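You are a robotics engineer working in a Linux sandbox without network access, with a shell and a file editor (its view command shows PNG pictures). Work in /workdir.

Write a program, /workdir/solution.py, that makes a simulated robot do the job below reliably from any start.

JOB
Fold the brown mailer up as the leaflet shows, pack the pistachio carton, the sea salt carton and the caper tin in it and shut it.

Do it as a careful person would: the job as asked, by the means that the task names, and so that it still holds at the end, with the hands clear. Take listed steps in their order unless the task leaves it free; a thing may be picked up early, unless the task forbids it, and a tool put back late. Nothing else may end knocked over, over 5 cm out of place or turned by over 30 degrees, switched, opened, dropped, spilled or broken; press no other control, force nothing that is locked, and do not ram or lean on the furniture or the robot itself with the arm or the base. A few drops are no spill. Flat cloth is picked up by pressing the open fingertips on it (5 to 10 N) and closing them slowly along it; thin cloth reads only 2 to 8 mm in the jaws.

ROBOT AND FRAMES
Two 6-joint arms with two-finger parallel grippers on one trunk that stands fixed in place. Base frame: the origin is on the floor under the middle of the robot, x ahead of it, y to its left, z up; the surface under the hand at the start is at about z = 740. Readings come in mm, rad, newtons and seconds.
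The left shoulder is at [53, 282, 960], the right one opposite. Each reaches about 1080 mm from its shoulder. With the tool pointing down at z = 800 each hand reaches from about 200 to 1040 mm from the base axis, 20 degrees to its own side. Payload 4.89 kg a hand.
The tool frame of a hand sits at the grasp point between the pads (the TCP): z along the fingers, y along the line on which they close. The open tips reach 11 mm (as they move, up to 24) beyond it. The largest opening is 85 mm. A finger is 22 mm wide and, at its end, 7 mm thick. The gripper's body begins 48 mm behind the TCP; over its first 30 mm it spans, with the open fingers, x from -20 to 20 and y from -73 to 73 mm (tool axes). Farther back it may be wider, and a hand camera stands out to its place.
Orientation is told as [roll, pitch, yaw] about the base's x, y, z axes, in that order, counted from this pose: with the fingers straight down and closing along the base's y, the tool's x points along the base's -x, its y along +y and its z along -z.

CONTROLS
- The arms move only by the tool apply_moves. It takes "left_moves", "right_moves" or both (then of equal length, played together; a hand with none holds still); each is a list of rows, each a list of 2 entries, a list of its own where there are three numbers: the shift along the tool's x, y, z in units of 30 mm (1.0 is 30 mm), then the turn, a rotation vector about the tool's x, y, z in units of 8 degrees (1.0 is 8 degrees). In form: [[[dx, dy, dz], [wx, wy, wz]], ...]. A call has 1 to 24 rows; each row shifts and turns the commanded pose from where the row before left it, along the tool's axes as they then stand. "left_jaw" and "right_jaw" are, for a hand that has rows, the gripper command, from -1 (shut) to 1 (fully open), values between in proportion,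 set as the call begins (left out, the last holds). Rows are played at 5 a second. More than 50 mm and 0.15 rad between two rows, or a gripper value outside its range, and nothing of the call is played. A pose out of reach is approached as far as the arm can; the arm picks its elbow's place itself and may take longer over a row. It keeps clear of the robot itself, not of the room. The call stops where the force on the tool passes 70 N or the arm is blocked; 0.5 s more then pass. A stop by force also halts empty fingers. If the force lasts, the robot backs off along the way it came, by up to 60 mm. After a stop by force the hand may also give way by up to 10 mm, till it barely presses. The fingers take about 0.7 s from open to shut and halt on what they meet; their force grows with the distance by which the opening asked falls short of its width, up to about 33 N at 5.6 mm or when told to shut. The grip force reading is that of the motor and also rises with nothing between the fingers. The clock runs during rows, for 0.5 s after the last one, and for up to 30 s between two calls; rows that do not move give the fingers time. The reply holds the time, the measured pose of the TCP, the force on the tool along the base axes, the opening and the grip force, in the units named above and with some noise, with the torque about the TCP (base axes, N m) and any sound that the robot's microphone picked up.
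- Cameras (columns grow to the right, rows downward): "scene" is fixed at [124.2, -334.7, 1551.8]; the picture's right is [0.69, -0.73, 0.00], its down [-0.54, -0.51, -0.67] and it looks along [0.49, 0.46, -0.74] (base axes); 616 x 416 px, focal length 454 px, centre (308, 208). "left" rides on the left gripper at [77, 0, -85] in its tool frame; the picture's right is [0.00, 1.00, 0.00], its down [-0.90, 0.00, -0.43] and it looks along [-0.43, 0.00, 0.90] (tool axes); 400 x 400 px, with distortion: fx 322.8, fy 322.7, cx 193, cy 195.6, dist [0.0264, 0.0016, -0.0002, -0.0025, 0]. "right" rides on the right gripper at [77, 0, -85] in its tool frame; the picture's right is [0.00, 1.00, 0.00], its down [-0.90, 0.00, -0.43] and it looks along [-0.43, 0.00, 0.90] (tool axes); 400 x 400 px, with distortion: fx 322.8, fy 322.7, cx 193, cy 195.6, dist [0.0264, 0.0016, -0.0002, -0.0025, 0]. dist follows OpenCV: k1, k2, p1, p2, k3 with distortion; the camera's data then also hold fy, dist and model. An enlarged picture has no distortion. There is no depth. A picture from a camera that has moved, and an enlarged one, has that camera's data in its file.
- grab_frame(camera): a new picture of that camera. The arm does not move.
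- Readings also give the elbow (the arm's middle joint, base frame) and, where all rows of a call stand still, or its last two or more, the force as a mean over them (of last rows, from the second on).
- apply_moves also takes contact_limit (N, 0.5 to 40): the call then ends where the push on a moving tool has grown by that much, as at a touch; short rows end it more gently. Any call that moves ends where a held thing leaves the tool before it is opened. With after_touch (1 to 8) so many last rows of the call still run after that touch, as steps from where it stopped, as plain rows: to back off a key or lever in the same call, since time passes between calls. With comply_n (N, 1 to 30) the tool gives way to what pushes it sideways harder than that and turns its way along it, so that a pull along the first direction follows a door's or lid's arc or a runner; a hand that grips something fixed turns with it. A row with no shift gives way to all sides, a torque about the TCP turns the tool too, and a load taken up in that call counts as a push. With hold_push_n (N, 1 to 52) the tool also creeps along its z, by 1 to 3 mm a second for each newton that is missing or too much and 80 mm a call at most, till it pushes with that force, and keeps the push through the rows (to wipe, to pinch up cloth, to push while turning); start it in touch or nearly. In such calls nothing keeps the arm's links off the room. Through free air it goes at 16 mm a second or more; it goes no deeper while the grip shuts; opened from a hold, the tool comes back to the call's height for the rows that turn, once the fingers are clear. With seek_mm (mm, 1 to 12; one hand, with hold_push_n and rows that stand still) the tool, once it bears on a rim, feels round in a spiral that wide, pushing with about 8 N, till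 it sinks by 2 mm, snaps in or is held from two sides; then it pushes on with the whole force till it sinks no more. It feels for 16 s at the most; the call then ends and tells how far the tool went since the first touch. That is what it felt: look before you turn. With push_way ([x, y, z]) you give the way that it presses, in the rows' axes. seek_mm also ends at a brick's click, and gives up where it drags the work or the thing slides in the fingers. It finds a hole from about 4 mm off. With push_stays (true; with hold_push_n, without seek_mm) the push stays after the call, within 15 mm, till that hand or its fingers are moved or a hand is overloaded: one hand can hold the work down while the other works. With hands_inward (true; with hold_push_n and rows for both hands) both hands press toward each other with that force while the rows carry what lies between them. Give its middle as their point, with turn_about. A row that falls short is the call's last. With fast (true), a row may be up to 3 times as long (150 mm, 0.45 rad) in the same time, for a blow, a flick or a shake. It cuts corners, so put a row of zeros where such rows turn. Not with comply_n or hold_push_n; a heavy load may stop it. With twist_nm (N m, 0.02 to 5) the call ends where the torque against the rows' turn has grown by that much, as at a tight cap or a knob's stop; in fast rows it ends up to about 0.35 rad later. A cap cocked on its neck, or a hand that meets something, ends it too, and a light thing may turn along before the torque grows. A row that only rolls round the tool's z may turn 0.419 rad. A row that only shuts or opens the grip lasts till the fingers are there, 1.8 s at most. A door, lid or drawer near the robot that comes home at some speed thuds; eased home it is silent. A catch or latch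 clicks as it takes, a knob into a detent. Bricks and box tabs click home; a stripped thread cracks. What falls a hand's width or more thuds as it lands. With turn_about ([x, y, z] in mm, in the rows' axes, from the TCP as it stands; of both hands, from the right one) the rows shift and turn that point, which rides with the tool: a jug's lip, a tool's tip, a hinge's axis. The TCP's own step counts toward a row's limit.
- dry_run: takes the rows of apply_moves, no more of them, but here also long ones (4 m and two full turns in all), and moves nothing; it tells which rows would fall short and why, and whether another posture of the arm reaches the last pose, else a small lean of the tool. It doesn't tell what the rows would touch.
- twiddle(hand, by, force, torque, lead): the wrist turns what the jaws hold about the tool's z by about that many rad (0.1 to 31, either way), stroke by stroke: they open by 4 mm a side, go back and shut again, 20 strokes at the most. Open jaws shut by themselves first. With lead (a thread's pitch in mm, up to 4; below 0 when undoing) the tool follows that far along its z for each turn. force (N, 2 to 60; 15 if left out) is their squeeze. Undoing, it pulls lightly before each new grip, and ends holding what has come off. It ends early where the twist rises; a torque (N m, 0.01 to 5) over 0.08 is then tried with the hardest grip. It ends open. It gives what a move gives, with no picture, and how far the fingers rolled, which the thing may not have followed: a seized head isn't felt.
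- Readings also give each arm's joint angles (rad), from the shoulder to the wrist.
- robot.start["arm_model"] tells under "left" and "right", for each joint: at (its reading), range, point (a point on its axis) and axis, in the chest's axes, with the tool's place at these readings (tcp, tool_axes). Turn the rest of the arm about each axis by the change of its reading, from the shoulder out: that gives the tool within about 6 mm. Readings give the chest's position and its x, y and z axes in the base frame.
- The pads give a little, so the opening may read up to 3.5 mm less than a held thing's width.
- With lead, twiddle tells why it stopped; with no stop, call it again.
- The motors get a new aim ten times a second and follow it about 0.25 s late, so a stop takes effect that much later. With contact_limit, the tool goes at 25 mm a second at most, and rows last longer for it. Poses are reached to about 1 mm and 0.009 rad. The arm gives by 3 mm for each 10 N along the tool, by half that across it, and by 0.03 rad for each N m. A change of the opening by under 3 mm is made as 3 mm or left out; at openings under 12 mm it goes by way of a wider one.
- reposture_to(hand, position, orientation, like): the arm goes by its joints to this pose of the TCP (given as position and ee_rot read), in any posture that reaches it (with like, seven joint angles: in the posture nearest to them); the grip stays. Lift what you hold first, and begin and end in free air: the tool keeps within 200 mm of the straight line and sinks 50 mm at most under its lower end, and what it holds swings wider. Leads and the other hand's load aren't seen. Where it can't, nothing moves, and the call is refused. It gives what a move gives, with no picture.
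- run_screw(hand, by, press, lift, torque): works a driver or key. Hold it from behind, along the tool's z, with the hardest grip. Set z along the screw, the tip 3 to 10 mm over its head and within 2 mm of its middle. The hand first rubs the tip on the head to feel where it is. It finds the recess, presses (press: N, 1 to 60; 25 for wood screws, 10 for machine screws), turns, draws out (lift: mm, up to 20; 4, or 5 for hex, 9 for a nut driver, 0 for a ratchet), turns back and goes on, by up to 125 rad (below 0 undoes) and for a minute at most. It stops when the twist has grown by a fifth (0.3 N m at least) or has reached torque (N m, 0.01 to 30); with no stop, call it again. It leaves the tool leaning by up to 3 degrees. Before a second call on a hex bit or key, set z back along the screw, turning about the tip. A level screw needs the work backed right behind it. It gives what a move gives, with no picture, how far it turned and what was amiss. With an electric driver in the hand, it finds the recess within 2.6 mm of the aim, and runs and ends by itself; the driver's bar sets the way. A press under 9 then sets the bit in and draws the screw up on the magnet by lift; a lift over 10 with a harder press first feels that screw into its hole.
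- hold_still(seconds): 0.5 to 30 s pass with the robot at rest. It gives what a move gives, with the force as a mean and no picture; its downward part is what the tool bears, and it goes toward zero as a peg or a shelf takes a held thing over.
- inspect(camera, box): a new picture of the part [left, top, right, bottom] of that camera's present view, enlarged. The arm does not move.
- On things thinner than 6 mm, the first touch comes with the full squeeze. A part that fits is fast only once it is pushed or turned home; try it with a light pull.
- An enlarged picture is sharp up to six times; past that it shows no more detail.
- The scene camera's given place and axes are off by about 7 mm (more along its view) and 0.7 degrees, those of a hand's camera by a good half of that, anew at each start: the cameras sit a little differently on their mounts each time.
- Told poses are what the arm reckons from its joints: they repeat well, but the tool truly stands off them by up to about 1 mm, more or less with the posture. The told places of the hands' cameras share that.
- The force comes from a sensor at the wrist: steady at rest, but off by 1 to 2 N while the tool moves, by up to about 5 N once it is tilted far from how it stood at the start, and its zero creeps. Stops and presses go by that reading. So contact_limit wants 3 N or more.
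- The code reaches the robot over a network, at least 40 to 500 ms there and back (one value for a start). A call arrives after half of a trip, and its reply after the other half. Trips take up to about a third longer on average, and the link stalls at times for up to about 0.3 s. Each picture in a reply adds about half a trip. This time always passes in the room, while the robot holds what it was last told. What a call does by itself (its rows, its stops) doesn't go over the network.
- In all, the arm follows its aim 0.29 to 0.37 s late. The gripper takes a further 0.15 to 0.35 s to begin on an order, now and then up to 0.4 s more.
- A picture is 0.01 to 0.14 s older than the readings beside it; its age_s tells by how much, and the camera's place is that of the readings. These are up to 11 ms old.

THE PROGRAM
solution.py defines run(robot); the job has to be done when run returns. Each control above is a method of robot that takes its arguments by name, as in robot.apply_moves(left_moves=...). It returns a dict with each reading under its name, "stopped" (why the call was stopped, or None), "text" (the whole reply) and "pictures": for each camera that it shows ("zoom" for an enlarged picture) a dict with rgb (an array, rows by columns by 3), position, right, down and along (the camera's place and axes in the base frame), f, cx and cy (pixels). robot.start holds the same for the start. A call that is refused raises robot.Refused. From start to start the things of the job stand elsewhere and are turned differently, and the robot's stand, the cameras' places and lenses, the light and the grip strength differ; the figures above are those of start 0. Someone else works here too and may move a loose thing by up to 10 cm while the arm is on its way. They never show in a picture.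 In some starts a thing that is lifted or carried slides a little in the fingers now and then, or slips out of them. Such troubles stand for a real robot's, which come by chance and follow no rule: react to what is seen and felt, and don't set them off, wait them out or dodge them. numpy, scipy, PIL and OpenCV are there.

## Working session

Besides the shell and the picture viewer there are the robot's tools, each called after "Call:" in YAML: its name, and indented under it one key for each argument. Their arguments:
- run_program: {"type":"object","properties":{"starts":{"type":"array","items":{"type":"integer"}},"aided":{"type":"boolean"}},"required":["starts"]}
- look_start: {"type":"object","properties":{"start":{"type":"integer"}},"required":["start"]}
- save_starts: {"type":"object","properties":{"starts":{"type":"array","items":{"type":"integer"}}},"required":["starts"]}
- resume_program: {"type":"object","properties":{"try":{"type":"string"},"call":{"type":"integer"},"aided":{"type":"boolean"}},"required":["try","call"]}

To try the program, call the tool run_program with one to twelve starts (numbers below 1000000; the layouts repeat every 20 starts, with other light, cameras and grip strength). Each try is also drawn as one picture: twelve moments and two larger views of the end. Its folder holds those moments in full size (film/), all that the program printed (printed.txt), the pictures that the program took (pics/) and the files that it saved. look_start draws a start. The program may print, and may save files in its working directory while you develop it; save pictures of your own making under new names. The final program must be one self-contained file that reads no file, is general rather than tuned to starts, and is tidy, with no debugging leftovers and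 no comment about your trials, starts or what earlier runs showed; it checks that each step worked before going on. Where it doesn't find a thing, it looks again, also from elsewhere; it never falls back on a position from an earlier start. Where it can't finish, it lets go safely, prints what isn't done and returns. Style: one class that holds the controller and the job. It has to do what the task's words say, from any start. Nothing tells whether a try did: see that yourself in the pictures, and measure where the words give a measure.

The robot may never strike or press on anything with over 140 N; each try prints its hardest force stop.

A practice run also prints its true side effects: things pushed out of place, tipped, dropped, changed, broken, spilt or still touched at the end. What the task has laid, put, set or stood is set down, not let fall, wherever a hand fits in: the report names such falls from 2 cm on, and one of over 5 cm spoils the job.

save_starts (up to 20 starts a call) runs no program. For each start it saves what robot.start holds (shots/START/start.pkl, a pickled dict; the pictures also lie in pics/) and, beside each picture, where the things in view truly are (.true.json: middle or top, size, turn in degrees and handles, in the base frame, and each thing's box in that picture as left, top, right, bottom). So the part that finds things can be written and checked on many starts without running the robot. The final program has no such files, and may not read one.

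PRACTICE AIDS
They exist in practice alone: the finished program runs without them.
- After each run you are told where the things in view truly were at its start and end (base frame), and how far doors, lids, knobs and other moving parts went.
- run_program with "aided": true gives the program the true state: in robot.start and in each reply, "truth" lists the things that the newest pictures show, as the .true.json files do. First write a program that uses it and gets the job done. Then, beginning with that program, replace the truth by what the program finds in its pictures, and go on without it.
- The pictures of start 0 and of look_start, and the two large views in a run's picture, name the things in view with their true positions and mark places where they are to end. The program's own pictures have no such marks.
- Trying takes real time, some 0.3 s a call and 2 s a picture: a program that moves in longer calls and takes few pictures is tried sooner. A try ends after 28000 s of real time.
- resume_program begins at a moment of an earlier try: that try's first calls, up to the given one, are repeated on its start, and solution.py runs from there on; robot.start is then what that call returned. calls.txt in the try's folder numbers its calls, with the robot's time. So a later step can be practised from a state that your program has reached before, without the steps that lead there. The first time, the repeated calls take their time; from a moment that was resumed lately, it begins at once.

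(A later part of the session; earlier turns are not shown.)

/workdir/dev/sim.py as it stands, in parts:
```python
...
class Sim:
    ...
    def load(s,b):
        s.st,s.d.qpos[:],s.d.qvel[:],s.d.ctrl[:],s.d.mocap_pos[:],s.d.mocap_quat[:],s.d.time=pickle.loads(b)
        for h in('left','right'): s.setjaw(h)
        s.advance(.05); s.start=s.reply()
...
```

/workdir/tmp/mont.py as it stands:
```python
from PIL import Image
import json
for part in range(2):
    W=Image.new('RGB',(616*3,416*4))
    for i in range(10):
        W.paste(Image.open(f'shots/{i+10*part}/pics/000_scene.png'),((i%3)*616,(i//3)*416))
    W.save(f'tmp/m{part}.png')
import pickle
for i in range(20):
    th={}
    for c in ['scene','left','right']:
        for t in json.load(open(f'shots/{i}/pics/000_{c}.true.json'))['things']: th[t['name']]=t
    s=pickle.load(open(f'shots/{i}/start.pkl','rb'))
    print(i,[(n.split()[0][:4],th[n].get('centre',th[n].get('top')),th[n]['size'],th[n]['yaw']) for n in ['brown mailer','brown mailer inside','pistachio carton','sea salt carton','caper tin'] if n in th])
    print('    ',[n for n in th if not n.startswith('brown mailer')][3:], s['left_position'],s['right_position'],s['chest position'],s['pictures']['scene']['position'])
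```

```bash
cd /workdir && cat dev/sim.py
```

```text
"""Rough local stand-in for the robot, built from measurements; only for designing motions."""
import numpy as np, mujoco, pickle, cv2, copy
from scipy.spatial.transform import Rotation as Rot
DOWN=np.diag([-1.,1.,-1.]); T=2.6
ARM=pickle.load(open('/workdir/shots/0/start.pkl','rb'))['arm_model']; CH=np.array([0,0,960.])
def rv(a,q): return cv2.Rodrigues(np.array(a,float)*q)[0]
def fk(h,q):
    m=ARM[h]; R=np.eye(3); t=np.zeros(3); P=[];A=[]
    for i in range(7):
        p=np.array(m['point'][i])+CH; a=np.array(m['axis'][i]); P.append(R@p+t); A.append(R@a)
        if i!=2:
            Q=rv(a,q[i]-m['at'][i]); t=R@(p-Q@p)+t; R=R@Q
    return R@(np.array(m['tcp'])+CH)+t,R@np.array(m['tool_axes']).T,np.array(P),np.array(A)
def ik(h,q,p,R):
    q=q.copy()
    for it in range(30):
        p0,R0,P,A=fk(h,q); e=np.r_[(p-p0)/300,cv2.Rodrigues(R@R0.T)[0].ravel()]
        J=np.vstack([np.cross(A,p0-P).T/300,A.T])
        if np.abs(e).max()<3e-4: break
        d=J.T@np.linalg.solve(J@J.T+1e-4*np.eye(6),e); q+=d/max(1,np.abs(d).max()/.3)
    return q,np.abs(e).max()
def caps(h,q):
    p,R,P,A=fk(h,q); n=P[1]-P[0]; n/=np.linalg.norm(n); z=R[:,2]
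    el=P[3]+n*((P[1]-P[3])@n); w=(P[6]-(P[6]-P[5])@z*z); u=(w-P[5])/np.linalg.norm(w-P[5])
    return [('base',P[0]-[0,0,100],P[0]+[0,0,20],62),('sho',P[1]-100*n,P[1]+20*n,62),('up',P[1],el,52),('elb',el+10*n,el-110*n,57),('fore',P[3],P[4],42),
            ('w1',P[4]-25*n,P[4]+120*n,43),('w2',P[5]-20*u,P[5]+105*u,43),('w3',w-25*z,w+70*z,43)]
def mir(poly): return [(-x,y) for x,y in poly[::-1]]
def sym(poly): return poly+mir(poly)
def panels():
    L=[('',None,None,None,sym([(103,-63.7),(103,63.7)]),0),
       ('front wall','',(0,-64),(-1,0),sym([(101.2,-132.3),(101.2,-64.3)]),200),
       ('back wall','',(0,64),(1,0),sym([(101.2,64.3),(101.2,132.3)]),200),
       ('lid','back wall',(0,132),(1,0),sym([(93,132.3),(93,257)]),184),
       ('tuck flap','lid',(0,256.5),(1,0),sym([(87.7,257),(87.7,299),(82,311.5),(74.5,317),(66,318.5)]),175)]
    for n,s in(('left',-1),('right',1)):
        f=(lambda p:p) if s>0 else mir
        ear=[(100.2,67.3),(157,67.3),(160.7,71),(160.7,114),(136,127.8),(100.2,130)]
        L+=[(n+' back ear','back wall',(s*99.9,98),(0,-s),f(ear),63),(n+' front ear','front wall',(s*99.9,-98),(0,-s),f([(x,-y) for x,y in ear]),63),
            (n+' lid wing','lid',(s*91.8,193),(0,-s),f([(92.1,135.3),(102.5,136.5),(114,141),(123,147.7),(133,158.5),(142.5,171.5),(151.3,186.5),(151.3,228.5),(92.1,250)]),115),
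            (n+' outer wall','',(s*103.3,0),(0,-s),f([(103.6,-64),(171.2,-65.5),(171.2,65.5),(103.6,64)]),128),
            (n+' wall top',n+' outer wall',(s*171.2,0),(0,-s),f([(171.3,-61.3),(177.9,-61.3),(177.9,61.3),(171.3,61.3)]),122),
            (n+' inner wall',n+' wall top',(s*178,0),(0,-s),f([(178.1,-61.3),(244.2,-58),(244.2,58),(178.1,61.3)]),122)]
    return L
def S(v,k=1e-3): return ' '.join(f'{x*k:.6g}' for x in np.ravel(v))
def reach(g): return -32.9+np.sqrt(57.15**2-(g/2-5.5)**2)
GOODS={'pistachio carton':((95,50,22),.05),'sea salt carton':((75,45,20),.04),'caper tin':((52,52,20),.035)}
def build(mp,board,leaf,mu):
    L=panels(); assets=''
    def body(n):
        nonlocal assets
        _,par,piv,ax,poly,ln=[l for l in L if l[0]==n][0]; nm='m_'+n.replace(' ','_')
        assets+=f'<mesh name="{nm}" vertex="{S([(x,y,z) for x,y in poly for z in(-T/2,T/2)])}"/>'
        s=f'<body name="{nm}" '+(f'pos="{S([mp[0],mp[1],740+T/2])}" euler="0 0 {mp[2]}"><freejoint name="{nm}"/>' if par is None else f'><joint name="{nm}" pos="{S([*piv,0])}" axis="{ax[0]} {ax[1]} 0" damping="{ln*2e-5}" armature="2e-5" frictionloss="{ln*2e-5}" '+('range="-120 178"' if 'top' not in n else 'range="-120 178"')+'/>')
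        s+=f'<geom name="{nm}" type="mesh" mesh="{nm}" density="180" friction="{mu[0]}" rgba=".8 .62 .38 1"/>'
        return s+''.join(body(l[0]) for l in L if l[1]==n)+'</body>'
    w=body(''); eq=''; act=''
    def hull(name,pts,hx): 
        nonlocal assets
        assets+=f'<mesh name="{name}" vertex="{S([(x,y,z) for y,z in pts for x in(-hx,hx)])}"/>'; return f'type="mesh" mesh="{name}"'
    for h in('left','right'):
        G=lambda n,s,f=mu[2]:f'<geom name="{h}_{n}" {s} mass="0" contype="2" conaffinity="1" priority="1" friction="{f}" rgba="{".3 .3 .5" if h=="left" else ".5 .3 .3"} 1"/>'
        B=lambda p,z:f'type="box" pos="{S(p)}" size="{S(z)}"'
        s=f'<body name="{h}" gravcomp="1"><freejoint name="{h}"/><inertial pos="0 0 0" mass="1" diaginertia=".009 .009 .009"/>'
        s+=G('palm',hull(h+'palm',[(-17,-48),(17,-48),(40,-80),(-40,-80),(-38,-104),(38,-104)],19))+G('cyl',f'type="cylinder" pos="0 0 -.15" size=".0385 .047"')
        s+=G('block',B([-43,0,-102],[13,22,19]))+G('cam',B([81,0,-100],[13,14,13])+' euler="0 -25.6 0"')+G('stalk','type="capsule" fromto=".036 0 -.122 .072 0 -.106" size=".006"')
        for k in(-1,1):
            f='a' if k<0 else 'b'
            s+=f'<body name="{h}{f}" gravcomp="1"><inertial pos="0 0 0" mass=".08" diaginertia="1e-5 1e-5 1e-5"/><joint name="{h}{f}" type="slide" axis="0 {k} 0" damping="60"/><joint name="{h}{f}z" type="slide" axis="0 0 1" damping="80"/>'
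            s+=G('pad'+f,hull(h+f+'p',[(0,-13.5),(0,23.7),(k*.3,24),(k*4,24),(k*4,-13.5)],10.6),mu[1])+G('tip'+f,hull(h+f+'t',[(k*.5,-13.5),(k*.5,23.8),(k*4.3,23.8),(k*7,21),(k*7,-13.5)],11))
            s+=G('back'+f,hull(h+f+'b',[(k*5,17),(k*11,17),(k*12.5,14),(k*12.5,-15),(k*5,-15)],8))+G('knuck'+f,hull(h+f+'k',[(k*1,-14),(k*13,-14),(k*29,-20),(k*33,-26),(k*28,-32),(k*2,-26)],13.5))+'</body>'
            s+=G('link'+f,B([0,0,0],[15,7,33]))+G('inl'+f,B([0,0,0],[19,6,28]))
            act+=f'<position name="{h}{f}" joint="{h}{f}" kp="11800" forcerange="-33 33"/><position name="{h}{f}z" joint="{h}{f}z" kp="40000"/>'
        w+=s+f'</body><body name="{h}m" mocap="true"/>'
        eq+=f'<weld body1="{h}m" body2="{h}" relpose="0 0 0 1 0 0 0" solref="-1850 -150" solimp=".5 .5 .001" torquescale="2"/><joint joint1="{h}a" joint2="{h}b" solref=".004 1"/>'
        for n,a,b,r in caps(h,np.array(ARM[h]['at'])):
            w+=f'<body name="{h}A{n}" mocap="true"><geom name="{h}_{n}" type="capsule" size="{r/1e3} {np.linalg.norm(a-b)/2e3}" contype="0" conaffinity="0" rgba=".55 .7 .85 1"/></body>'
    c,s_=np.cos(np.radians(board[2])),np.sin(np.radians(board[2]))
    for (n,(sz,ms)),o in zip(GOODS.items(),(-80,0,85)):
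        g=f'type="cylinder" size=".026 .01" rgba=".9 .8 .2 1"' if 'tin' in n else f'type="box" size="{S(sz,5e-4)}" rgba="{".3 .7 .2" if "pist" in n else ".2 .4 .8"} 1"'
        w+=f'<body name="{n}" pos="{S([board[0]-s_*o,board[1]+c*o,748+sz[2]/2])}" euler="0 0 {board[2]}"><freejoint/><geom name="{n}" {g} mass="{ms}" friction="{mu[0]}"/></body>'
    return f'''<mujoco><option timestep=".002" integrator="implicitfast" cone="elliptic" impratio="20"/><default><geom solref=".004 1" solimp=".97 .995 .001"/></default><asset>{assets}</asset><worldbody>
    <geom name="table" type="plane" pos=".62 0 .74" size=".41 .9 .01" friction="{mu[0]}" rgba=".9 .9 .9 1"/><geom name="beam" type="box" pos=".06 0 .765" size=".1 .56 .032" rgba=".3 .3 .3 1"/>
    <geom name="board" type="box" pos="{S([board[0],board[1],744])}" euler="0 0 {board[2]}" size=".07 .13 .004" rgba=".7 .2 .2 1" friction=".4"/>
    <body pos="{S([leaf[0],leaf[1],740])}" euler="0 0 {leaf[2]}"><geom name="leaflet" type="box" pos="0 -.02 .133" euler="-30 0 0" size=".21 .003 .153" rgba="1 1 .9 1"/></body>
    {w}</worldbody><equality>{eq}</equality><actuator>{act}</actuator></mujoco>'''
class Sim:
    class Refused(Exception): pass
    def __init__(s,mp=(430,280,-90),board=(524,-150,-117),leaf=(860,270,-95),mu=(.39,.65,.42),stiff=1.,keep=.585,seed=0,noise=.5):
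        s.m=m=mujoco.MjModel.from_xml_string(build(mp,board,leaf,mu)); s.d=d=mujoco.MjData(m); s.keep=keep; s.stiff=stiff; s.noise=noise
        L=[l for l in panels() if l[1] is not None]; s.names=[l[0] for l in L]; s.len=np.array([l[5] for l in L])
        s.j=np.array([m.joint('m_'+n.replace(' ','_')).id for n in s.names]); s.qa=m.jnt_qposadr[s.j]
        s.st=st=dict(rest=np.zeros(len(L)),mx=np.zeros(len(L)),q={},cmd={},jaw={},jt={},lock={'left':0,'right':0},calls=0,off={},rng=np.random.default_rng(seed),extra=0.)
        for h in('left','right'):
            st['q'][h]=np.array(ARM[h]['at']); p,R,_,_=fk(h,st['q'][h]); R=DOWN.copy(); st['cmd'][h]=(p,R); st['jaw'][h]=st['jt'][h]=85.; st['off'][h]=np.zeros(3)
            d.joint(h).qpos=np.r_[p/1e3,Rot.from_matrix(R).as_quat(scalar_first=True)]; s.setm(h,p,R); s.setjaw(h)
            for f in 'ab': d.joint(h+f).qpos=.0425; d.joint(h+f+'z').qpos=(reach(85)-24)/1e3
        s.gn=[m.geom(i).name for i in range(m.ngeom)]; s.near={}; s.touch={}; s.film=[]; s.filming=0; s.fmax={'left':0,'right':0}; s.rows=0
        ids=lambda h,ns:[m.geom(h+'_'+n).id for n in ns]
        hand=['palm','cyl','block','cam','linka','linkb','knucka','knuckb','tipa','tipb']; arm=['fore','w1','w2','w3']; s.pairs=[]
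        for a in ids('left',hand+arm+['up','sho','elb']):
            for b in ids('right',hand+arm+['up','elb']): s.pairs.append(('LR',a,b))
        for h in('left','right'):
            for a in ids(h,['cyl','block','cam','w1','w2','w3','linka','linkb']):
                for b in ids(h,['base','sho','up'])+[m.geom('beam').id]: s.pairs.append((h[0]+'body',a,b))
                for b in ['table','leaflet']+list(GOODS): s.pairs.append((h[0]+b[:5],a,m.geom(b).id))
            for a in ids(h,['cam','block','cyl']): s.pairs.append((h[0]+'self',a,m.geom(h+'_fore').id))
            for a in ids(h,arm+['cam','block','cyl']):
                for b in range(m.ngeom):
                    if s.gn[b].startswith('m_'): s.pairs.append((h[0]+'card',a,b))
        s.advance(.2); s.arms(); s.start=s.reply()
    def save(s): return pickle.dumps((s.st,s.d.qpos,s.d.qvel,s.d.ctrl,s.d.mocap_pos,s.d.mocap_quat,s.d.time))
    def load(s,b):
        s.st,s.d.qpos[:],s.d.qvel[:],s.d.ctrl[:],s.d.mocap_pos[:],s.d.mocap_quat[:],s.d.time=pickle.loads(b)
        for h in('left','right'): s.setjaw(h)
        s.advance(.05); s.start=s.reply()
    def setm(s,h,p,R):
        i=s.m.body(h+'m').mocapid[0]; s.d.mocap_pos[i]=p/1e3; q=np.zeros(4); mujoco.mju_mat2Quat(q,np.ascontiguousarray(R).ravel()); s.d.mocap_quat[i]=q
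    def setjaw(s,h):
        g=s.st['jaw'][h]; ga=max(g,s.gap(h)) if s.d.time else g; dz=reach(max(ga,0))-24
        for f,k in(('a',-1),('b',1)):
            s.d.actuator(h+f).ctrl=g/2e3; s.d.actuator(h+f+'z').ctrl=dz/1e3; u=max(ga,0)/85
            for n,a,b in(('link',(ga/2+25,-25+dz),(55+14*u-8*u*u,-63-23*u)),('inl',(ga/2+7.5,-19+dz),(13,-76))):
                G=s.m.geom(h+'_'+n+f); G.pos=[0,k*(a[0]+b[0])/2e3,(a[1]+b[1])/2e3]; an=-k*np.arctan2(a[0]-b[0],a[1]-b[1]); G.quat=[np.cos(an/2),np.sin(an/2),0,0]; s.m.geom_sameframe[G.id]=0
        s.m.opt.disableflags|=int(mujoco.mjtDisableBit.mjDSBL_MIDPHASE)
    def gap(s,h): return float(s.d.joint(h+'a').qpos[0]+s.d.joint(h+'b').qpos[0])*1e3
    def crease(s,dt):
        st=s.st; th=np.degrees(s.d.qpos[s.qa]); st['mx']=mx=np.maximum(st['mx'],np.abs(th)); band=12.8+(1-s.keep)*np.maximum(mx-12.8,0)
        r=np.clip(st['rest'],th-band,th+band); e=th-r; r+=np.sign(e)*np.maximum(np.abs(e)-.8*band,0)*dt/16; st['rest']=r
        k=s.stiff*s.len/200*(.18+.09*np.exp(-np.maximum(mx-13,0)/30))/np.radians(band); r=r.copy()
        for h,sg in(('left',-1),('right',1)):
            if not st['lock'][h]:
                b=s.d.body(f'm_{h}_inner_wall'); B=s.d.body('m_'); p=B.xmat.reshape(3,3).T@(b.xpos+b.xmat.reshape(3,3)@[sg*.2465,0,0]-B.xpos)*1e3
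                if abs(sg*p[0]-97.3)<1.8 and p[2]<2: st['lock'][h]=1; print('   click',h)
            else:
                for n in(' outer wall',' wall top',' inner wall'): i=s.names.index(h+n); k[i]=5; r[i]=90
        s.m.jnt_stiffness[s.j]=k; s.m.qpos_spring[s.qa]=np.radians(r)
    def advance(s,t,paths=None):
        n=int(round(t/.01)); st=s.st
        for i in range(n):
            for h in('left','right'):
                if paths and h in paths:
                    p,R,q,w=paths[h]; u=(i+1)/n; s.setm(h,p+(q-p)*u,R@rv(w,u))
                if st['jaw'][h]!=st['jt'][h]: st['jaw'][h]+=np.clip(st['jt'][h]-st['jaw'][h],-1.2,1.2); s.setjaw(h)
            s.crease(.01); mujoco.mj_step(s.m,s.d,5)
    def force(s,h):
        F=np.zeros(3); f=np.zeros(6)
        for i,c in enumerate(s.d.contact):
            a,b=s.gn[c.geom1],s.gn[c.geom2]
            for x,y,sg in((a,b,-1),(b,a,1)):
                if x.startswith(h+'_'):
                    mujoco.mj_contactForce(s.m,s.d,i,f); F+=sg*c.frame.reshape(3,3).T@f[:3]
                    if f[0]>.05: k=x[0]+'.'+x.split('_')[1].rstrip('ab')+'>'+y.replace('m_','').replace('left','L').replace('right','R'); s.touch[k]=max(s.touch.get(k,0),f[0])
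        return F
    def arms(s):
        for h in('left','right'):
            q0=s.st['q'][h]; q,e=ik(h,q0,*s.st['cmd'][h]); s.st['q'][h]=q; lo,hi=np.array(ARM[h]['range']).T; mg=np.minimum(q-lo,hi-q); mg[2]=9
            for k,v,w in((h[0]+'lim',np.degrees(mg.min()),f'j{mg.argmin()}'),(h[0]+'sing',np.degrees(np.arcsin(abs(np.sin(q[5])))),''),(h[0]+'IK',-e*300 if e>1e-3 else 99,'')):
                if v<s.near.get(k,(1e9,))[0]: s.near[k]=(v,w,s.st['calls'])
            for n,a,b,r in caps(h,q):
                i=s.m.body(h+'A'+n).mocapid[0]; s.d.mocap_pos[i]=(a+b)/2e3; Q=np.zeros(4); mujoco.mju_quatZ2Vec(Q,b-a); s.d.mocap_quat[i]=Q
            s.fmax[h]=max(s.fmax[h],np.linalg.norm(s.force(h)))
        mujoco.mj_kinematics(s.m,s.d)
        for k,a,b in s.pairs:
            if s.m.geom_rbound[b] and np.linalg.norm(s.d.geom_xpos[a]-s.d.geom_xpos[b])>s.m.geom_rbound[a]+s.m.geom_rbound[b]+.06: continue
            v=mujoco.mj_geomDistance(s.m,s.d,a,b,.06,None)*1e3
            if v<s.near.get(k,(1e9,))[0] and v!=0: s.near[k]=(v,s.gn[a].split('_')[-1]+'/'+s.gn[b].split('_',1)[-1],s.st['calls'])
    def apply_moves(s,left_moves=None,right_moves=None,left_jaw=None,right_jaw=None,fast=False):
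        st=s.st; st['calls']+=1; mv={h:r for h,r in(('left',left_moves),('right',right_moves)) if r}; n=len(next(iter(mv.values()))); assert n<=24
        for h,j in(('left',left_jaw),('right',right_jaw)):
            if j is not None: assert -1<=j<=1 and h in mv; st['jt'][h]=(j+1)*42.5 if j>-1 else (-3. if s.gap(h)>-9 else 0)
        for i in range(n):
            paths={}
            for h,rows in mv.items():
                p,R=st['cmd'][h]; dp=np.array(rows[i][0])*30; w=np.radians(np.array(rows[i][1])*8); k=3 if fast else 1
                assert np.linalg.norm(dp)<=50*k and np.linalg.norm(w)<=.15*k
                st['cmd'][h]=(p+R@dp,R@rv(w,1)); o=st['off'][h]
                if np.linalg.norm(dp)>1: st['off'][h]=.9*o+.44*s.noise*st['rng'].normal(size=3)*[1,1,.5]
                paths[h]=(p+o,R,p+R@dp+st['off'][h],w)
            s.advance(.2,paths); s.arms(); s.rows+=1
            if s.filming and s.rows%s.filming==0: s.shot()
        s.advance(.4); st['extra']+=.6; return s.reply()
    def hold_still(s,seconds):
        s.st['calls']+=1; s.advance(.3); s.st['extra']+=seconds+.3
        for i in range(int(seconds*4)): s.crease(.25)
        return s.reply()
    def truth(s):
        def X(b): b=s.d.body(b); M=np.eye(4); M[:3,:3]=b.xmat.reshape(3,3); M[:3,3]=b.xpos*1e3; return M
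        return X('m_'),dict(zip(s.names,np.degrees(s.d.qpos[s.qa]))),{n:X(n) for n in GOODS}
    def reply(s):
        r={'stopped':None,'text':'','time_s':round(s.d.time+s.st['extra'],1),'pictures':{},'arm_model':ARM,'chest position':CH.tolist(),'chest axes':np.eye(3).tolist()}
        for h in('left','right'):
            b=s.d.body(h); r[h+'_position']=(b.xpos*1e3).tolist(); r[h+'_ee_rot']=Rot.from_matrix(b.xmat.reshape(3,3)@DOWN).as_euler('xyz').tolist()
            r[h+'_wrist_force']=s.force(h).tolist(); r[h+'_finger_gap']=max(0,s.gap(h)); r[h+'_joint angles']=s.st['q'][h].tolist()
        return r
    def report(s,tag=''):
        M,a,_=s.truth(); e=Rot.from_matrix(M[:3,:3]).as_euler('xyz',degrees=True)
        ab=lambda n:''.join(w[0] for w in n.split()) if n!='lid' else n
        print(f"== {tag} t={s.reply()['time_s']} calls={s.st['calls']} M={np.round(M[:3,3],1)} {np.round(e,1)}",' '.join(f'{ab(n)}={v:.0f}({x:.0f})' for (n,v),x in zip(a.items(),s.st['mx']) if x>8),'Fmax',{h[0]:round(float(v)) for h,v in s.fmax.items()})
        lim=lambda k:45 if 'body' in k else 30 if k=='LR' else 22
        print('   near:',' '.join(f'{k}={v[0]:.0f}[{v[1]}@{v[2]}]' for k,v in sorted(s.near.items()) if v[0]<lim(k)))
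        print('   touch:',' '.join(f'{k}:{v:.0f}' for k,v in s.touch.items() if k[2:5] not in('pad','tip','bac'))); s.near={}; s.touch={}; s.fmax={'left':0,'right':0}
    view=((0,0,70),-60,30,330)
    def shot(s,view=None,W=330,H=270,tag=''):
        c,az,el,span=view or s.view; M=s.truth()[0]; yaw=np.arctan2(M[1,0],M[0,0]); Rz=rv([0,0,1],yaw); c=(M[:3,3]+Rz@np.array(c))/1e3; az,el=np.radians([az,el])
        f=-Rz@np.array([np.cos(az)*np.cos(el),np.sin(az)*np.cos(el),np.sin(el)]); r=np.cross(f,[0,0,1]); r/=np.linalg.norm(r); dn=np.cross(f,r); D=2.5
        u,v=np.meshgrid(np.arange(W)-W/2,np.arange(H)-H/2); k=span/1e3/W/D; V=f+u[...,None]*k*r+v[...,None]*k*dn
        for i,n in enumerate(s.gn): s.m.geom_group[i]=1 if span<600 and (n in('beam','leaflet') or n.split('_')[-1] in('base','sho','up','elb','fore')) else 0
        g=np.zeros(W*H,'i4'); t=np.zeros(W*H); N=np.zeros(W*H*3)
        mujoco.mj_multiRay(s.m,s.d,c-f*D,V.ravel(),np.array([1,0,0,0,0,0],'u1'),1,-1,g,t,N,W*H,10.)
        N=N.reshape(-1,3); l=-f+[0,0,.8]+.5*r; l/=np.linalg.norm(l); im=(s.m.geom_rgba[g,:3]*(.45+.55*np.abs(N@l))[:,None]); im[g<0]=1; im=im.reshape(H,W,3); g=g.reshape(H,W)
        im[1:][g[1:]!=g[:-1]]*=.55; im[:,1:][g[:,1:]!=g[:,:-1]]*=.55; im=np.ascontiguousarray((im[...,::-1]*255).astype('u1'))
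        cv2.putText(im,f"{s.st['calls']} {tag}",(3,12),0,.4,(0,0,200)); s.film.append(im)
    def write(s,f='/workdir/tmp/a.png',cols=4,most=12):
        F=s.film
        if len(F)>most: F=[F[int(round(i))] for i in np.linspace(0,len(F)-1,most)]
        if not F: return
        cols=min(cols,len(F)); F=F+[F[0]*0]*(-len(F)%cols); cv2.imwrite(f,np.vstack([np.hstack(F[i:i+cols]) for i in range(0,len(F),cols)]))
```

```bash
cd /workdir && cat dev/e2.py; cat dev/out.sh; cat dev/mont.py
```

```text
def run(robot):
    b=Bot(robot); M=Fr(525,208.7,-96.7); P=M.pose
    FW=['','front wall']
    def ang(): return b.cur['brown mailer front wall']['now']
    p,R=b.cmd['left']; q,Q=b.cmd['right']
    b.go(left=(p+[-25,0,0],R),right=(q+[0,0,20],Q),v=10); b.rep('free',[],parts=FW)
    b.go(left=P([-20,-150,30]),right=[(q+[50,0,20],Q),(q+[50,0,3],Q)],jaw={'left':0}); press(b,'right',35,still=10)
    def ar2(a,r=52): return P([-20,-63.7-r*cd(a)-1.3*sd(a),1.3+r*sd(a)-1.3*cd(a)],(sd(10),sd(15),-1),tip=(-11,0,24))
    for a,w in ((100,0),(100,20),(115,0),(130,0),(145,0),(160,0),(175,0),(175,20)):
        b.go(left=[ar2(x) for x in np.arange(40,a+1,5)][::-1][::2][::-1],still=2); b.rep(a,['left'],parts=FW+['left front ear'])
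        if w: b.call('hold_still',seconds=w); b.rep('held',['left'],parts=FW[1:])
        b.go(left=[ar2(x) for x in np.linspace(a,25,9)],still=3); b.rep('  rest',[],parts=FW[1:]+['left front ear'])
    for i in range(2): b.call('hold_still',seconds=10); b.rep('wait',[],parts=FW)
    b.zoom('scene',[200,150,450,400])
    print(' '*3000)
cd /workdir; R=$(ls -d runs/* | tail -1); date +%T; grep -v '^ *$' $R/printed.txt | grep -v -E '^(left_|right_|chest)'; python3 dev/mont.py tmp/a.png ${1:-3} ${2:-520} $(ls $R/pics/*.png | grep -v /000_ | grep -E "${3:-.}")
import sys,glob
from PIL import Image,ImageDraw
# usage: mont.py out cols cell files...
out,cols,cell=sys.argv[1],int(sys.argv[2]),int(sys.argv[3]); fs=sys.argv[4:]
ims=[Image.open(f).convert('RGB') for f in fs]
ims=[i.resize((cell,int(cell*i.size[1]/i.size[0])),Image.LANCZOS) for i in ims]
h=max(i.size[1] for i in ims); rows=(len(ims)+cols-1)//cols
W=Image.new('RGB',(cols*cell,rows*h)); d=ImageDraw.Draw(W)
for k,i in enumerate(ims):
    W.paste(i,((k%cols)*cell,(k//cols)*h)); d.text(((k%cols)*cell+3,(k//cols)*h+3),fs[k].split('/')[-1][:-4],fill=(255,0,0))
W.save(out)
```

View /workdir/start0/pics/000_scene.png

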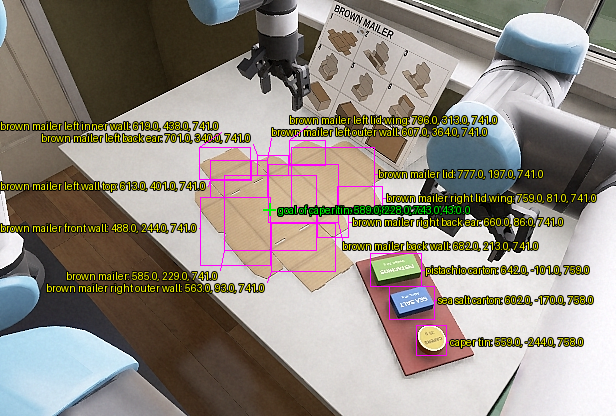

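```bash
cd /workdir && ls shots/0 shots/0/pics pics tmp runs/016_start8; python3 - <<'E'
import json,pickle
t=json.load(open('shots/0/pics/000_scene.true.json')) if True else None
print(json.dumps(t)[:3500])
s=pickle.load(open('shots/0/start.pkl','rb'))
print(s.keys()); print(s['arm_model']['left'])
E
```

```text
pics:

runs/016_start8:
calls.txt
film
film.png
pics
printed.txt
solution.py

shots/0:
pics
start.pkl

shots/0/pics:
000_left.json
000_left.png
000_left.true.json
000_right.json
000_right.png
000_right.true.json
000_scene.json
000_scene.png
000_scene.true.json

tmp:
a.png
g025.png
g028.png
g030.png
m0.png
m1.png
mont.py
parts.py
rect.py
t.py
{"time_s": 0.0, "things": [{"name": "brown mailer", "centre": [585.0, 229.0, 741.0], "size": [206.0, 128.0, 3.0], "yaw": -99.0, "tilt": 0, "foot_top_z": [740.0, 743.0], "box": [224, 175, 316, 250]}, {"name": "pistachio carton", "centre": [642.0, -101.0, 759.0], "size": [95.0, 50.0, 22.0], "yaw": 147.0, "tilt": 0, "foot_top_z": [748.0, 770.0], "box": [370, 253, 421, 286]}, {"name": "brown mailer inside", "top": [589.0, 228.0, 743.0], "size": [162.0, 101.0], "yaw": -99.0}, {"name": "sea salt carton", "centre": [602.0, -170.0, 758.0], "size": [75.0, 45.0, 20.0], "yaw": 150.0, "tilt": 0, "foot_top_z": [748.0, 768.0], "box": [389, 286, 434, 319]}, {"name": "caper tin", "centre": [559.0, -244.0, 758.0], "size": [52.0, 52.0, 20.0], "yaw": 150.0, "tilt": 0, "foot_top_z": [748.0, 768.0], "box": [416, 325, 446, 355]}, {"name": "brown mailer back wall", "centre": [682.0, 213.0, 741.0], "moves": "turns", "axis": [-0.16, -0.99, 0.0], "pivot": [648.0, 218.0, 741.0], "now": -0.0, "shut_open": [90.0, 0.0], "box": [268, 164, 338, 222]}, {"name": "brown mailer left back ear", "centre": [701.0, 340.0, 741.0], "handles": [[701.0, 364.0, 741.0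]], "moves": "turns", "axis": [0.99, -0.16, 0.0], "pivot": [698.0, 311.0, 741.0], "now": 0.0, "shut_open": [90.0, 0.0], "box": [257, 155, 288, 175]}, {"name": "brown mailer lid", "centre": [777.0, 197.0, 741.0], "moves": "turns", "axis": [-0.16, -0.99, 0.0], "pivot": [715.0, 207.0, 741.0], "now": 0.0, "shut_open": [90.0, 0.0], "box": [291, 147, 374, 207]}, {"name": "brown mailer left outer wall", "centre": [607.0, 364.0, 741.0], "moves": "turns", "axis": [0.99, -0.16, 0.0], "pivot": [601.0, 331.0, 741.0], "now": 0.0, "shut_open": [90.0, 0.0], "box": [210, 160, 267, 197]}, {"name": "brown mailer left lid wing", "centre": [796.0, 313.0, 741.0], "handles": [[813.0, 336.0, 741.0]], "moves": "turns", "axis": [0.99, -0.16, 0.0], "pivot": [790.0, 289.0, 741.0], "now": 0.0, "shut_open": [90.0, 0.0], "box": [289, 140, 325, 165]}, {"name": "brown mailer left wall top", "centre": [613.0, 401.0, 741.0], "moves": "turns", "axis": [0.99, -0.16, 0.0], "pivot": [612.0, 398.0, 741.0], "now": 0.0, "shut_open": [90.0, 0.0], "box": [210, 160, 251, 180]}, {"name": "brown mailer right back ear", "centre": [660.0, 86.0, 741.0], "handles": [[652.0, 64.0, 741.0]], "moves": "turns", "axis": [-0.99, 0.16, 0.0], "pivot": [666.0, 114.0, 741.0], "now": 0.0, "shut_open": [90.0, 0.0], "box": [317, 210, 348, 237]}, {"name": "brown mailer front wall", "centre": [488.0, 244.0, 741.0], "moves": "turns", "axis": [0.16, 0.99, 0.0], "pivot": [522.0, 239.0, 741.0], "now": 0.0, "shut_open": [90.0, 0.0], "box": [200, 197, 270, 265]}, {"name": "brown mailer left inner wall", "centre": [619.0, 438.0, 741.0], "handles": [[623.0, 463.0, 741.0]], "moves": "turns", "axis": [0.99, -0.16, 0.0], "pivot": [613.0, 404.0, 741.0], "now": 0.0, "shut_open": [90.0, 0.0], "box": [199, 147, 250, 179]}, {"name": "brown mailer right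 outer wall", "centre": [563.0, 93.0, 741.0], "moves": "turns", "axis": [-0.99, 0.16, 0.0], "pivot": [568.0, 127.0, 741.0], "now": 0.0, "shut_open": [90.0, 0.0], "box": [271, 223, 335, 271]}, {"name": "brown mailer right lid wing", "centre": [759.0, 81.0, 741.0], "handles": [[768.0, 54.0, 741.0]], "moves": "turns", "axis": [-0.99, 0.16, 0.0], "pivot": [760.0, 107.0, 741.0], "now": 0.0, "shut_open": [90.0, 0.0], "box": [337, 186, 382, 213]}]}
dict_keys(['stopped', 'text', 'time_s', 'left_position', 'left_ee_rot', 'left_wrist_force', 'left_moment', 'left_finger_gap', 'left_grasp_force', 'left_joint angles', 'left_elbow', 'right_position', 'right_ee_rot', 'right_wrist_force', 'right_moment', 'right_finger_gap', 'right_grasp_force', 'right_joint angles', 'right_elbow', 'chest position', 'chest axes', 'pictures', 'arm_model'])
{'at': [0.04747, 0.33999, 0.0, 1.51774, 1.85773, 1.57062, 0.04747], 'range': [[-2.96706, 2.96706], [-1.65806, 1.95477], [0.0, 0.0], [0.03491, 2.86234], [-1.15192, 4.76475], [-2.96706, 2.96706], [-3.05433, 3.05433]], 'point': [[60.0, 420.0, 0.0], [53.5, 282.2, 0.0], [53.5, 282.2, 0.0], [201.2, 406.3, 400.7], [576.8, 388.5, 289.7], [570.8, 261.6, 289.7], [670.7, 256.8, 189.7]], 'axis': [[0.0, 0.0, -1.0], [0.0474, 0.9989, 0.0], [0.0, 0.0, 0.0], [0.0474, 0.9989, 0.0], [-0.0474, -0.9989, 0.0], [0.9989, -0.0474, 0.0], [0.0001, 0.0002, 1.0]], 'slides': [False, False, False, False, False, False, False], 'tcp': [670.6, 256.8, 47.7], 'tool_axes': [[-1.0, -0.0001, 0.0001], [-0.0001, 1.0, -0.0002], [-0.0001, -0.0002, -1.0]]}
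```

```bash
cd /workdir && for r in 014 015; do echo "--- $r"; sed -n '/^def run/,$p' runs/${r}_start8/solution.py; done; grep -v '^ *$' runs/016_start8/printed.txt | cut -c1-200 | head -30; python3 - <<'E'
import json,glob
for i in range(20):
    T={}
    for f in glob.glob(f'shots/{i}/pics/*.true.json'):
        for t in json.load(open(f))['things']: T[t['name']]=t
    print(i,[(n[:9],t['centre'],t['yaw']) for n,t in T.items() if 'size' in t and 'centre' in t and not any(k in n for k in('pist','caper'))])
E
```

```text
--- 014
def run(robot):
    b=Bot(robot); M=flat_frame(b); P=M.pose
    FW=['left outer wall','left wall top','left inner wall']
    def ang(): return b.cur['brown mailer left outer wall']['now']
    zl=(sd(4),0,-cd(4)); xl=(0,-1,0)
    sg=-np.sign(np.cross(zl,xl)[0]); tip=(0,42.5*sg,11)
    z=-0.7
    p,R=b.cmd['left']
    b.go(left=[(p+[0,60,40],R),P([-252,0,200],zl,xl,tip)]); b.pic('left')
    b.go(left=[P([-252,0,8],zl,xl,tip),P([-252,0,z],zl,xl,tip),P([-245,0,z],zl,xl,tip)],still=1); b.rep(z,['left'])
    kw=dict(hold_push_n=6,push_way=[0,-sg,0],push_stays=True)
    b.go(left=b.cmd['left'],still=6,**kw); b.rep('push',['left'],parts=FW)
    def arc(a,r=141): return P([-104-r*cd(a),0,z+r*sd(a)],(sd(4+a*.5),0,-cd(4+a*.5)),xl,tip)
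    a0=0
    for a in (6,12,18,24,30,40,50,60):
        m=(a+a0)/2; R=b.cmd['left'][1]; kw['push_way']=(R.T@M.R@np.array([cd(m),0,-sd(m)])).tolist()
        b.go(left=[arc(q) for q in np.linspace(a0,a,6)[1:]],still=2,**kw); b.rep(a,['left'],parts=FW); a0=a
        if a>10 and ang()<2: break
    b.sync('left')
    p,R=b.cmd['left']; b.go(left=(p+[0,30,30],R),still=3,v=10); b.rep('off',['left'],parts=FW)
    for i in range(2): b.call('hold_still',seconds=3); b.rep('wait',[],parts=FW)
    b.pic('scene')
    print(' '*3000)
--- 015
def run(robot):
    b=Bot(robot); M=flat_frame(b); P=M.pose
    zr=(-sd(30),-sd(10),-cd(30)); xr=(1,0,0); FW=['','front wall']
    def ang(): return b.cur['brown mailer front wall']['now']
    b.go(left=P([-25,-165,250]),right=P([200,20,200],zr,xr),jaw={'right':30}); b.pic('left')
    R0=axes((0,0,-1),(0,-1,0))   # tool y = -X
    f1=(-11,-46,10.7); f2=(-11,46,10.7)
    def ori(lean,roll,yaw): return rot('z',yaw)@rot('y',-roll)@rot('x',lean)@R0
    b.go(left=posR(M,[30,-138,8],ori(0,-.5,4),f1),right=P([35,25,14],zr,xr)); b.rep('',parts=FW)
    press(b,'right',35,still=10); b.rep('touch',['right'])
    b.go(left=posR(M,[30,-137,-.5],ori(0,-.5,4),f1),still=2); b.rep('down',['left'])
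    for y in (-131,-128,-127,-126,-125):
        b.go(left=posR(M,[30,y,-.3],ori(0,-.5,4),f1),still=2); b.rep(y,['left'],parts=FW)
        if b.F('left')[0]<-8.5: break
    pre=y+132.5
    b.go(left=posR(M,[30,y+.3,7.5],ori(0,4.3,4),f1),v=3,still=2); b.rep('lift',['left'],parts=FW)
    b.go(left=posR(M,[-62,y+.3,.6],ori(0,4.3,-4),f2),w=2,still=2) if 0 else b.go(left=[posR(M,[30,y+.3,7.5],ori(0,4.3,0),f1),posR(M,[-61.7,y+.3,.6],ori(0,4.3,-4),f2)],w=2,still=2); b.rep('swap',['left'],parts=FW)
    for a,lean,d,roll,yaw in((12,12,7,3,-4),(20,28,9,0,-4),(28,38,16,0,0)):
        b.go(left=posR(M,[-61.7,-64-68.5*cd(a)-1.3*sd(a)+(pre if a<25 else 0),68.5*sd(a)],ori(lean,roll,yaw),(-11,46,10.7-d)),v=5,w=4,still=2); b.rep(a,['left'],parts=FW)
    if ang()>10:
        def ar2(a,r=50): return posR(M,[-61.7,-62.5-r*cd(a)-1.3*sd(a),1.3+r*sd(a)-1.3*cd(a)],ori(38,0,0),f2)
        for a in (30,40,50,60,70,80,90,85,80,75,70,65,90,100,110,105,100,95,90,85,70):
            b.go(left=ar2(a),still=2,v=5); b.rep(a,['left'],parts=FW)
        for i in range(3): b.call('hold_still',seconds=8); b.rep('wait',[],parts=FW)
    b.zoom('scene',[200,150,450,400])
    print(' '*3000)
  STOP 1 stopped in row 3 (right hand): the held thing left the tool; the commanded pose is now the
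1 t=62.8 free M[525.0, 209.0, 741.0],-97.0,0 front wall=43.8
4 t=71.6 100 |l [455.  240.5 813. ] e[-0.7 -0.   0. ] r[0.1 0.2 0. ] F[-3.5  0.5 -0.4] g0.0 M[525.0, 209.0, 742.0],-96.0,0 front wall=99.1 left front ear=0.0
5 t=74.9   rest front wall=50.4 left front ear=0.0
6 t=77.6 100 |l [454.9 240.6 813.2] e[-0.8  0.1  0.2] r[0.1 0.2 0. ] F[-3.1  0.2 -0.1] g0.0 M[525.0, 209.0, 742.0],-96.0,0 front wall=99.0 left front ear=0.0
7 t=98.4 held |l [455.  240.6 813.2] e[-0.7  0.1  0.2] r[0.1 0.2 0. ] F[-3.2  0.2 -0.2] g0.0 front wall=99.1
8 t=101.7   rest front wall=57.6 left front ear=0.0
9 t=104.6 115 |l [468.3 239.  808.7] e[-0.4  0.  -0.5] r[0.2 0.1 0.1] F[-3.2  0.7 -0.1] g0.0 M[525.0, 209.0, 742.0],-96.0,0 front wall=115.1 left front ear=0.0
10 t=108.8   rest front wall=62.3 left front ear=0.0
11 t=112.1 130 |l [480.8 237.2 801.7] e[ 0.6 -0.4 -0.5] r[0.1 0.1 0. ] F[-2.9  0.6  1.1] g0.0 M[525.0, 209.0, 742.0],-96.0,0 front wall=131.3 left front ear=0.0
12 t=115.5   rest front wall=69.8 left front ear=0.0
13 t=119.0 145 |l [488.  237.1 793.5] e[-1.6  0.6  1.1] r[0.1 0.1 0.1] F[-9.4  2.6  9.2] g0.0 M[525.0, 209.0, 741.0],-96.0,0 front wall=142.9 left front ear=-16.7
14 t=122.3   rest front wall=77.2 left front ear=-4.0
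15 t=126.2 160 |l [493.9 236.5 784. ] e[-2.2  0.7  3.5] r[ 0.1 -0.   0. ] F[-17.8   2.6  20.6] g0.0 M[525.0, 209.0, 741.0],-96.0,0 front wall=155.3 left front ear=-56.2
16 t=129.5   rest front wall=84.7 left front ear=-30.8
17 t=133.6 175 |l [496.3 235.8 778.2] e[-3.   0.4 10.8] r[-0.2 -0.7 -0. ] F[-17.8   1.   33. ] g0.0 M[525.0, 209.0, 741.0],-96.0,0 front wall=162.1 left front ear=-78.8
18 t=136.9   rest front wall=90.7 left front ear=-39.7
19 t=141.1 175 |l [496.1 236.1 778.1] e[-3.2  0.7 10.7] r[ 0.  -0.6  0.1] F[-17.8   4.   31.9] g0.0 M[525.0, 209.0, 741.0],-96.0,0 front wall=162.1 left front ear=-78.9
20 t=161.9 held |l [496.5 236.  778.1] e[-2.8  0.6 10.7] r[ 0.  -0.7 -0. ] F[-17.    3.7  31.8] g0.0 front wall=162.1
21 t=165.2   rest front wall=97.1 left front ear=-45.3
22 t=176.0 wait M[525.0, 209.0, 742.0],-97.0,0 front wall=97.1
23 t=186.8 wait M[525.0, 209.0, 742.0],-97.0,0 front wall=97.1
0 [('brown mai', [585.0, 229.0, 741.0], -99.0), ('sea salt ', [602.0, -170.0, 758.0], 150.0)]
1 [('brown mai', [469.0, 190.0, 741.0], -121.0), ('sea salt ', [509.0, -224.0, 758.0], -141.0), ('red parts', [509.0, -224.0, 744.0], -141.0)]
2 [('brown mai', [501.0, 102.0, 741.0], -97.0), ('sea salt ', [571.0, -243.0, 758.0], 155.0), ('red parts', [571.0, -243.0, 744.0], 155.0)]
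3 [('brown mai', [445.0, 192.0, 741.0], -99.0), ('sea salt ', [409.0, -250.0, 758.0], 72.0), ('mailer le', [880.0, 220.0, 873.0], -95.0), ('red parts', [409.0, -250.0, 744.0], 72.0)]
4 [('brown mai', [471.0, 173.0, 741.0], 128.0), ('sea salt ', [573.0, -208.0, 758.0], -44.0), ('red parts', [573.0, -208.0, 744.0], -44.0), ('mailer le', [883.0, 284.0, 873.0], -95.0)]
5 [('brown mai', [588.0, 268.0, 741.0], -84.0), ('sea salt ', [564.0, -157.0, 758.0], -51.0), ('red parts', [564.0, -157.0, 744.0], -51.0)]
6 [('brown mai', [515.0, 249.0, 741.0], -102.0), ('sea salt ', [637.0, -152.0, 758.0], -118.0), ('red parts', [637.0, -152.0, 744.0], -118.0)]
7 [('brown mai', [459.0, 185.0, 741.0], -94.0), ('sea salt ', [550.0, -231.0, 758.0], -117.0), ('red parts', [550.0, -231.0, 744.0], -117.0), ('mailer le', [878.0, -10.0, 873.0], -100.0)]
8 [('brown mai', [512.0, 212.0, 741.0], -93.0), ('sea salt ', [577.0, -252.0, 758.0], 31.0), ('red parts', [577.0, -252.0, 744.0], 31.0)]
9 [('brown mai', [502.0, 193.0, 741.0], -28.0), ('sea salt ', [614.0, -129.0, 758.0], -65.0), ('red parts', [614.0, -129.0, 744.0], -65.0), ('mailer le', [920.0, 203.0, 873.0], -100.0)]
10 [('brown mai', [488.0, 144.0, 741.0], -55.0), ('sea salt ', [554.0, -248.0, 758.0], -8.0), ('red parts', [554.0, -248.0, 744.0], -8.0), ('vinegar c', [575.0, -590.0, 785.0], 90.0)]
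11 [('brown mai', [406.0, 187.0, 741.0], -90.0), ('sea salt ', [392.0, -206.0, 758.0], -139.0), ('mailer le', [837.0, 299.0, 873.0], -77.0), ('red parts', [392.0, -206.0, 744.0], -139.0), ('vinegar c', [525.0, -590.0, 785.0], 90.0)]
12 [('brown mai', [460.0, 101.0, 741.0], -81.0), ('sea salt ', [581.0, -251.0, 758.0], -41.0), ('red parts', [581.0, -251.0, 744.0], -41.0)]
13 [('brown mai', [434.0, 198.0, 741.0], 24.0), ('sea salt ', [524.0, -97.0, 758.0], -117.0), ('red parts', [524.0, -97.0, 744.0], -117.0), ('mailer le', [904.0, 130.0, 873.0], -102.0)]
14 [('brown mai', [494.0, 209.0, 741.0], -27.0), ('sea salt ', [505.0, -196.0, 758.0], 39.0), ('mailer le', [931.0, 314.0, 873.0], -96.0), ('red parts', [505.0, -196.0, 744.0], 39.0), ('vinegar c', [625.0, -540.0, 785.0], 90.0), ('salt shak', [545.0, -540.0, 771.0], 90.0)]
15 [('brown mai', [557.0, 102.0, 741.0], -73.0), ('sea salt ', [685.0, -296.0, 758.0], 125.0), ('red parts', [685.0, -296.0, 744.0], 125.0), ('salt shak', [595.0, -640.0, 771.0], 90.0), ('vinegar c', [675.0, -640.0, 785.0], 90.0), ('oil cruet', [515.0, -640.0, 785.0], 90.0)]
16 [('brown mai', [429.0, 128.0, 741.0], -86.0), ('sea salt ', [364.0, -305.0, 758.0], -81.0), ('red parts', [364.0, -305.0, 744.0], -81.0)]
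17 [('brown mai', [464.0, 216.0, 741.0], -101.0), ('sea salt ', [483.0, -208.0, 758.0], 119.0), ('red parts', [483.0, -208.0, 744.0], 119.0)]
18 [('brown mai', [423.0, 251.0, 741.0], -136.0), ('sea salt ', [388.0, -110.0, 758.0], 25.0), ('mailer le', [858.0, 270.0, 873.0], -98.0), ('red parts', [388.0, -110.0, 744.0], 25.0)]
19 [('brown mai', [383.0, 235.0, 741.0], -68.0), ('sea salt ', [481.0, -224.0, 758.0], -151.0), ('red parts', [481.0, -224.0, 744.0], -151.0)]
```

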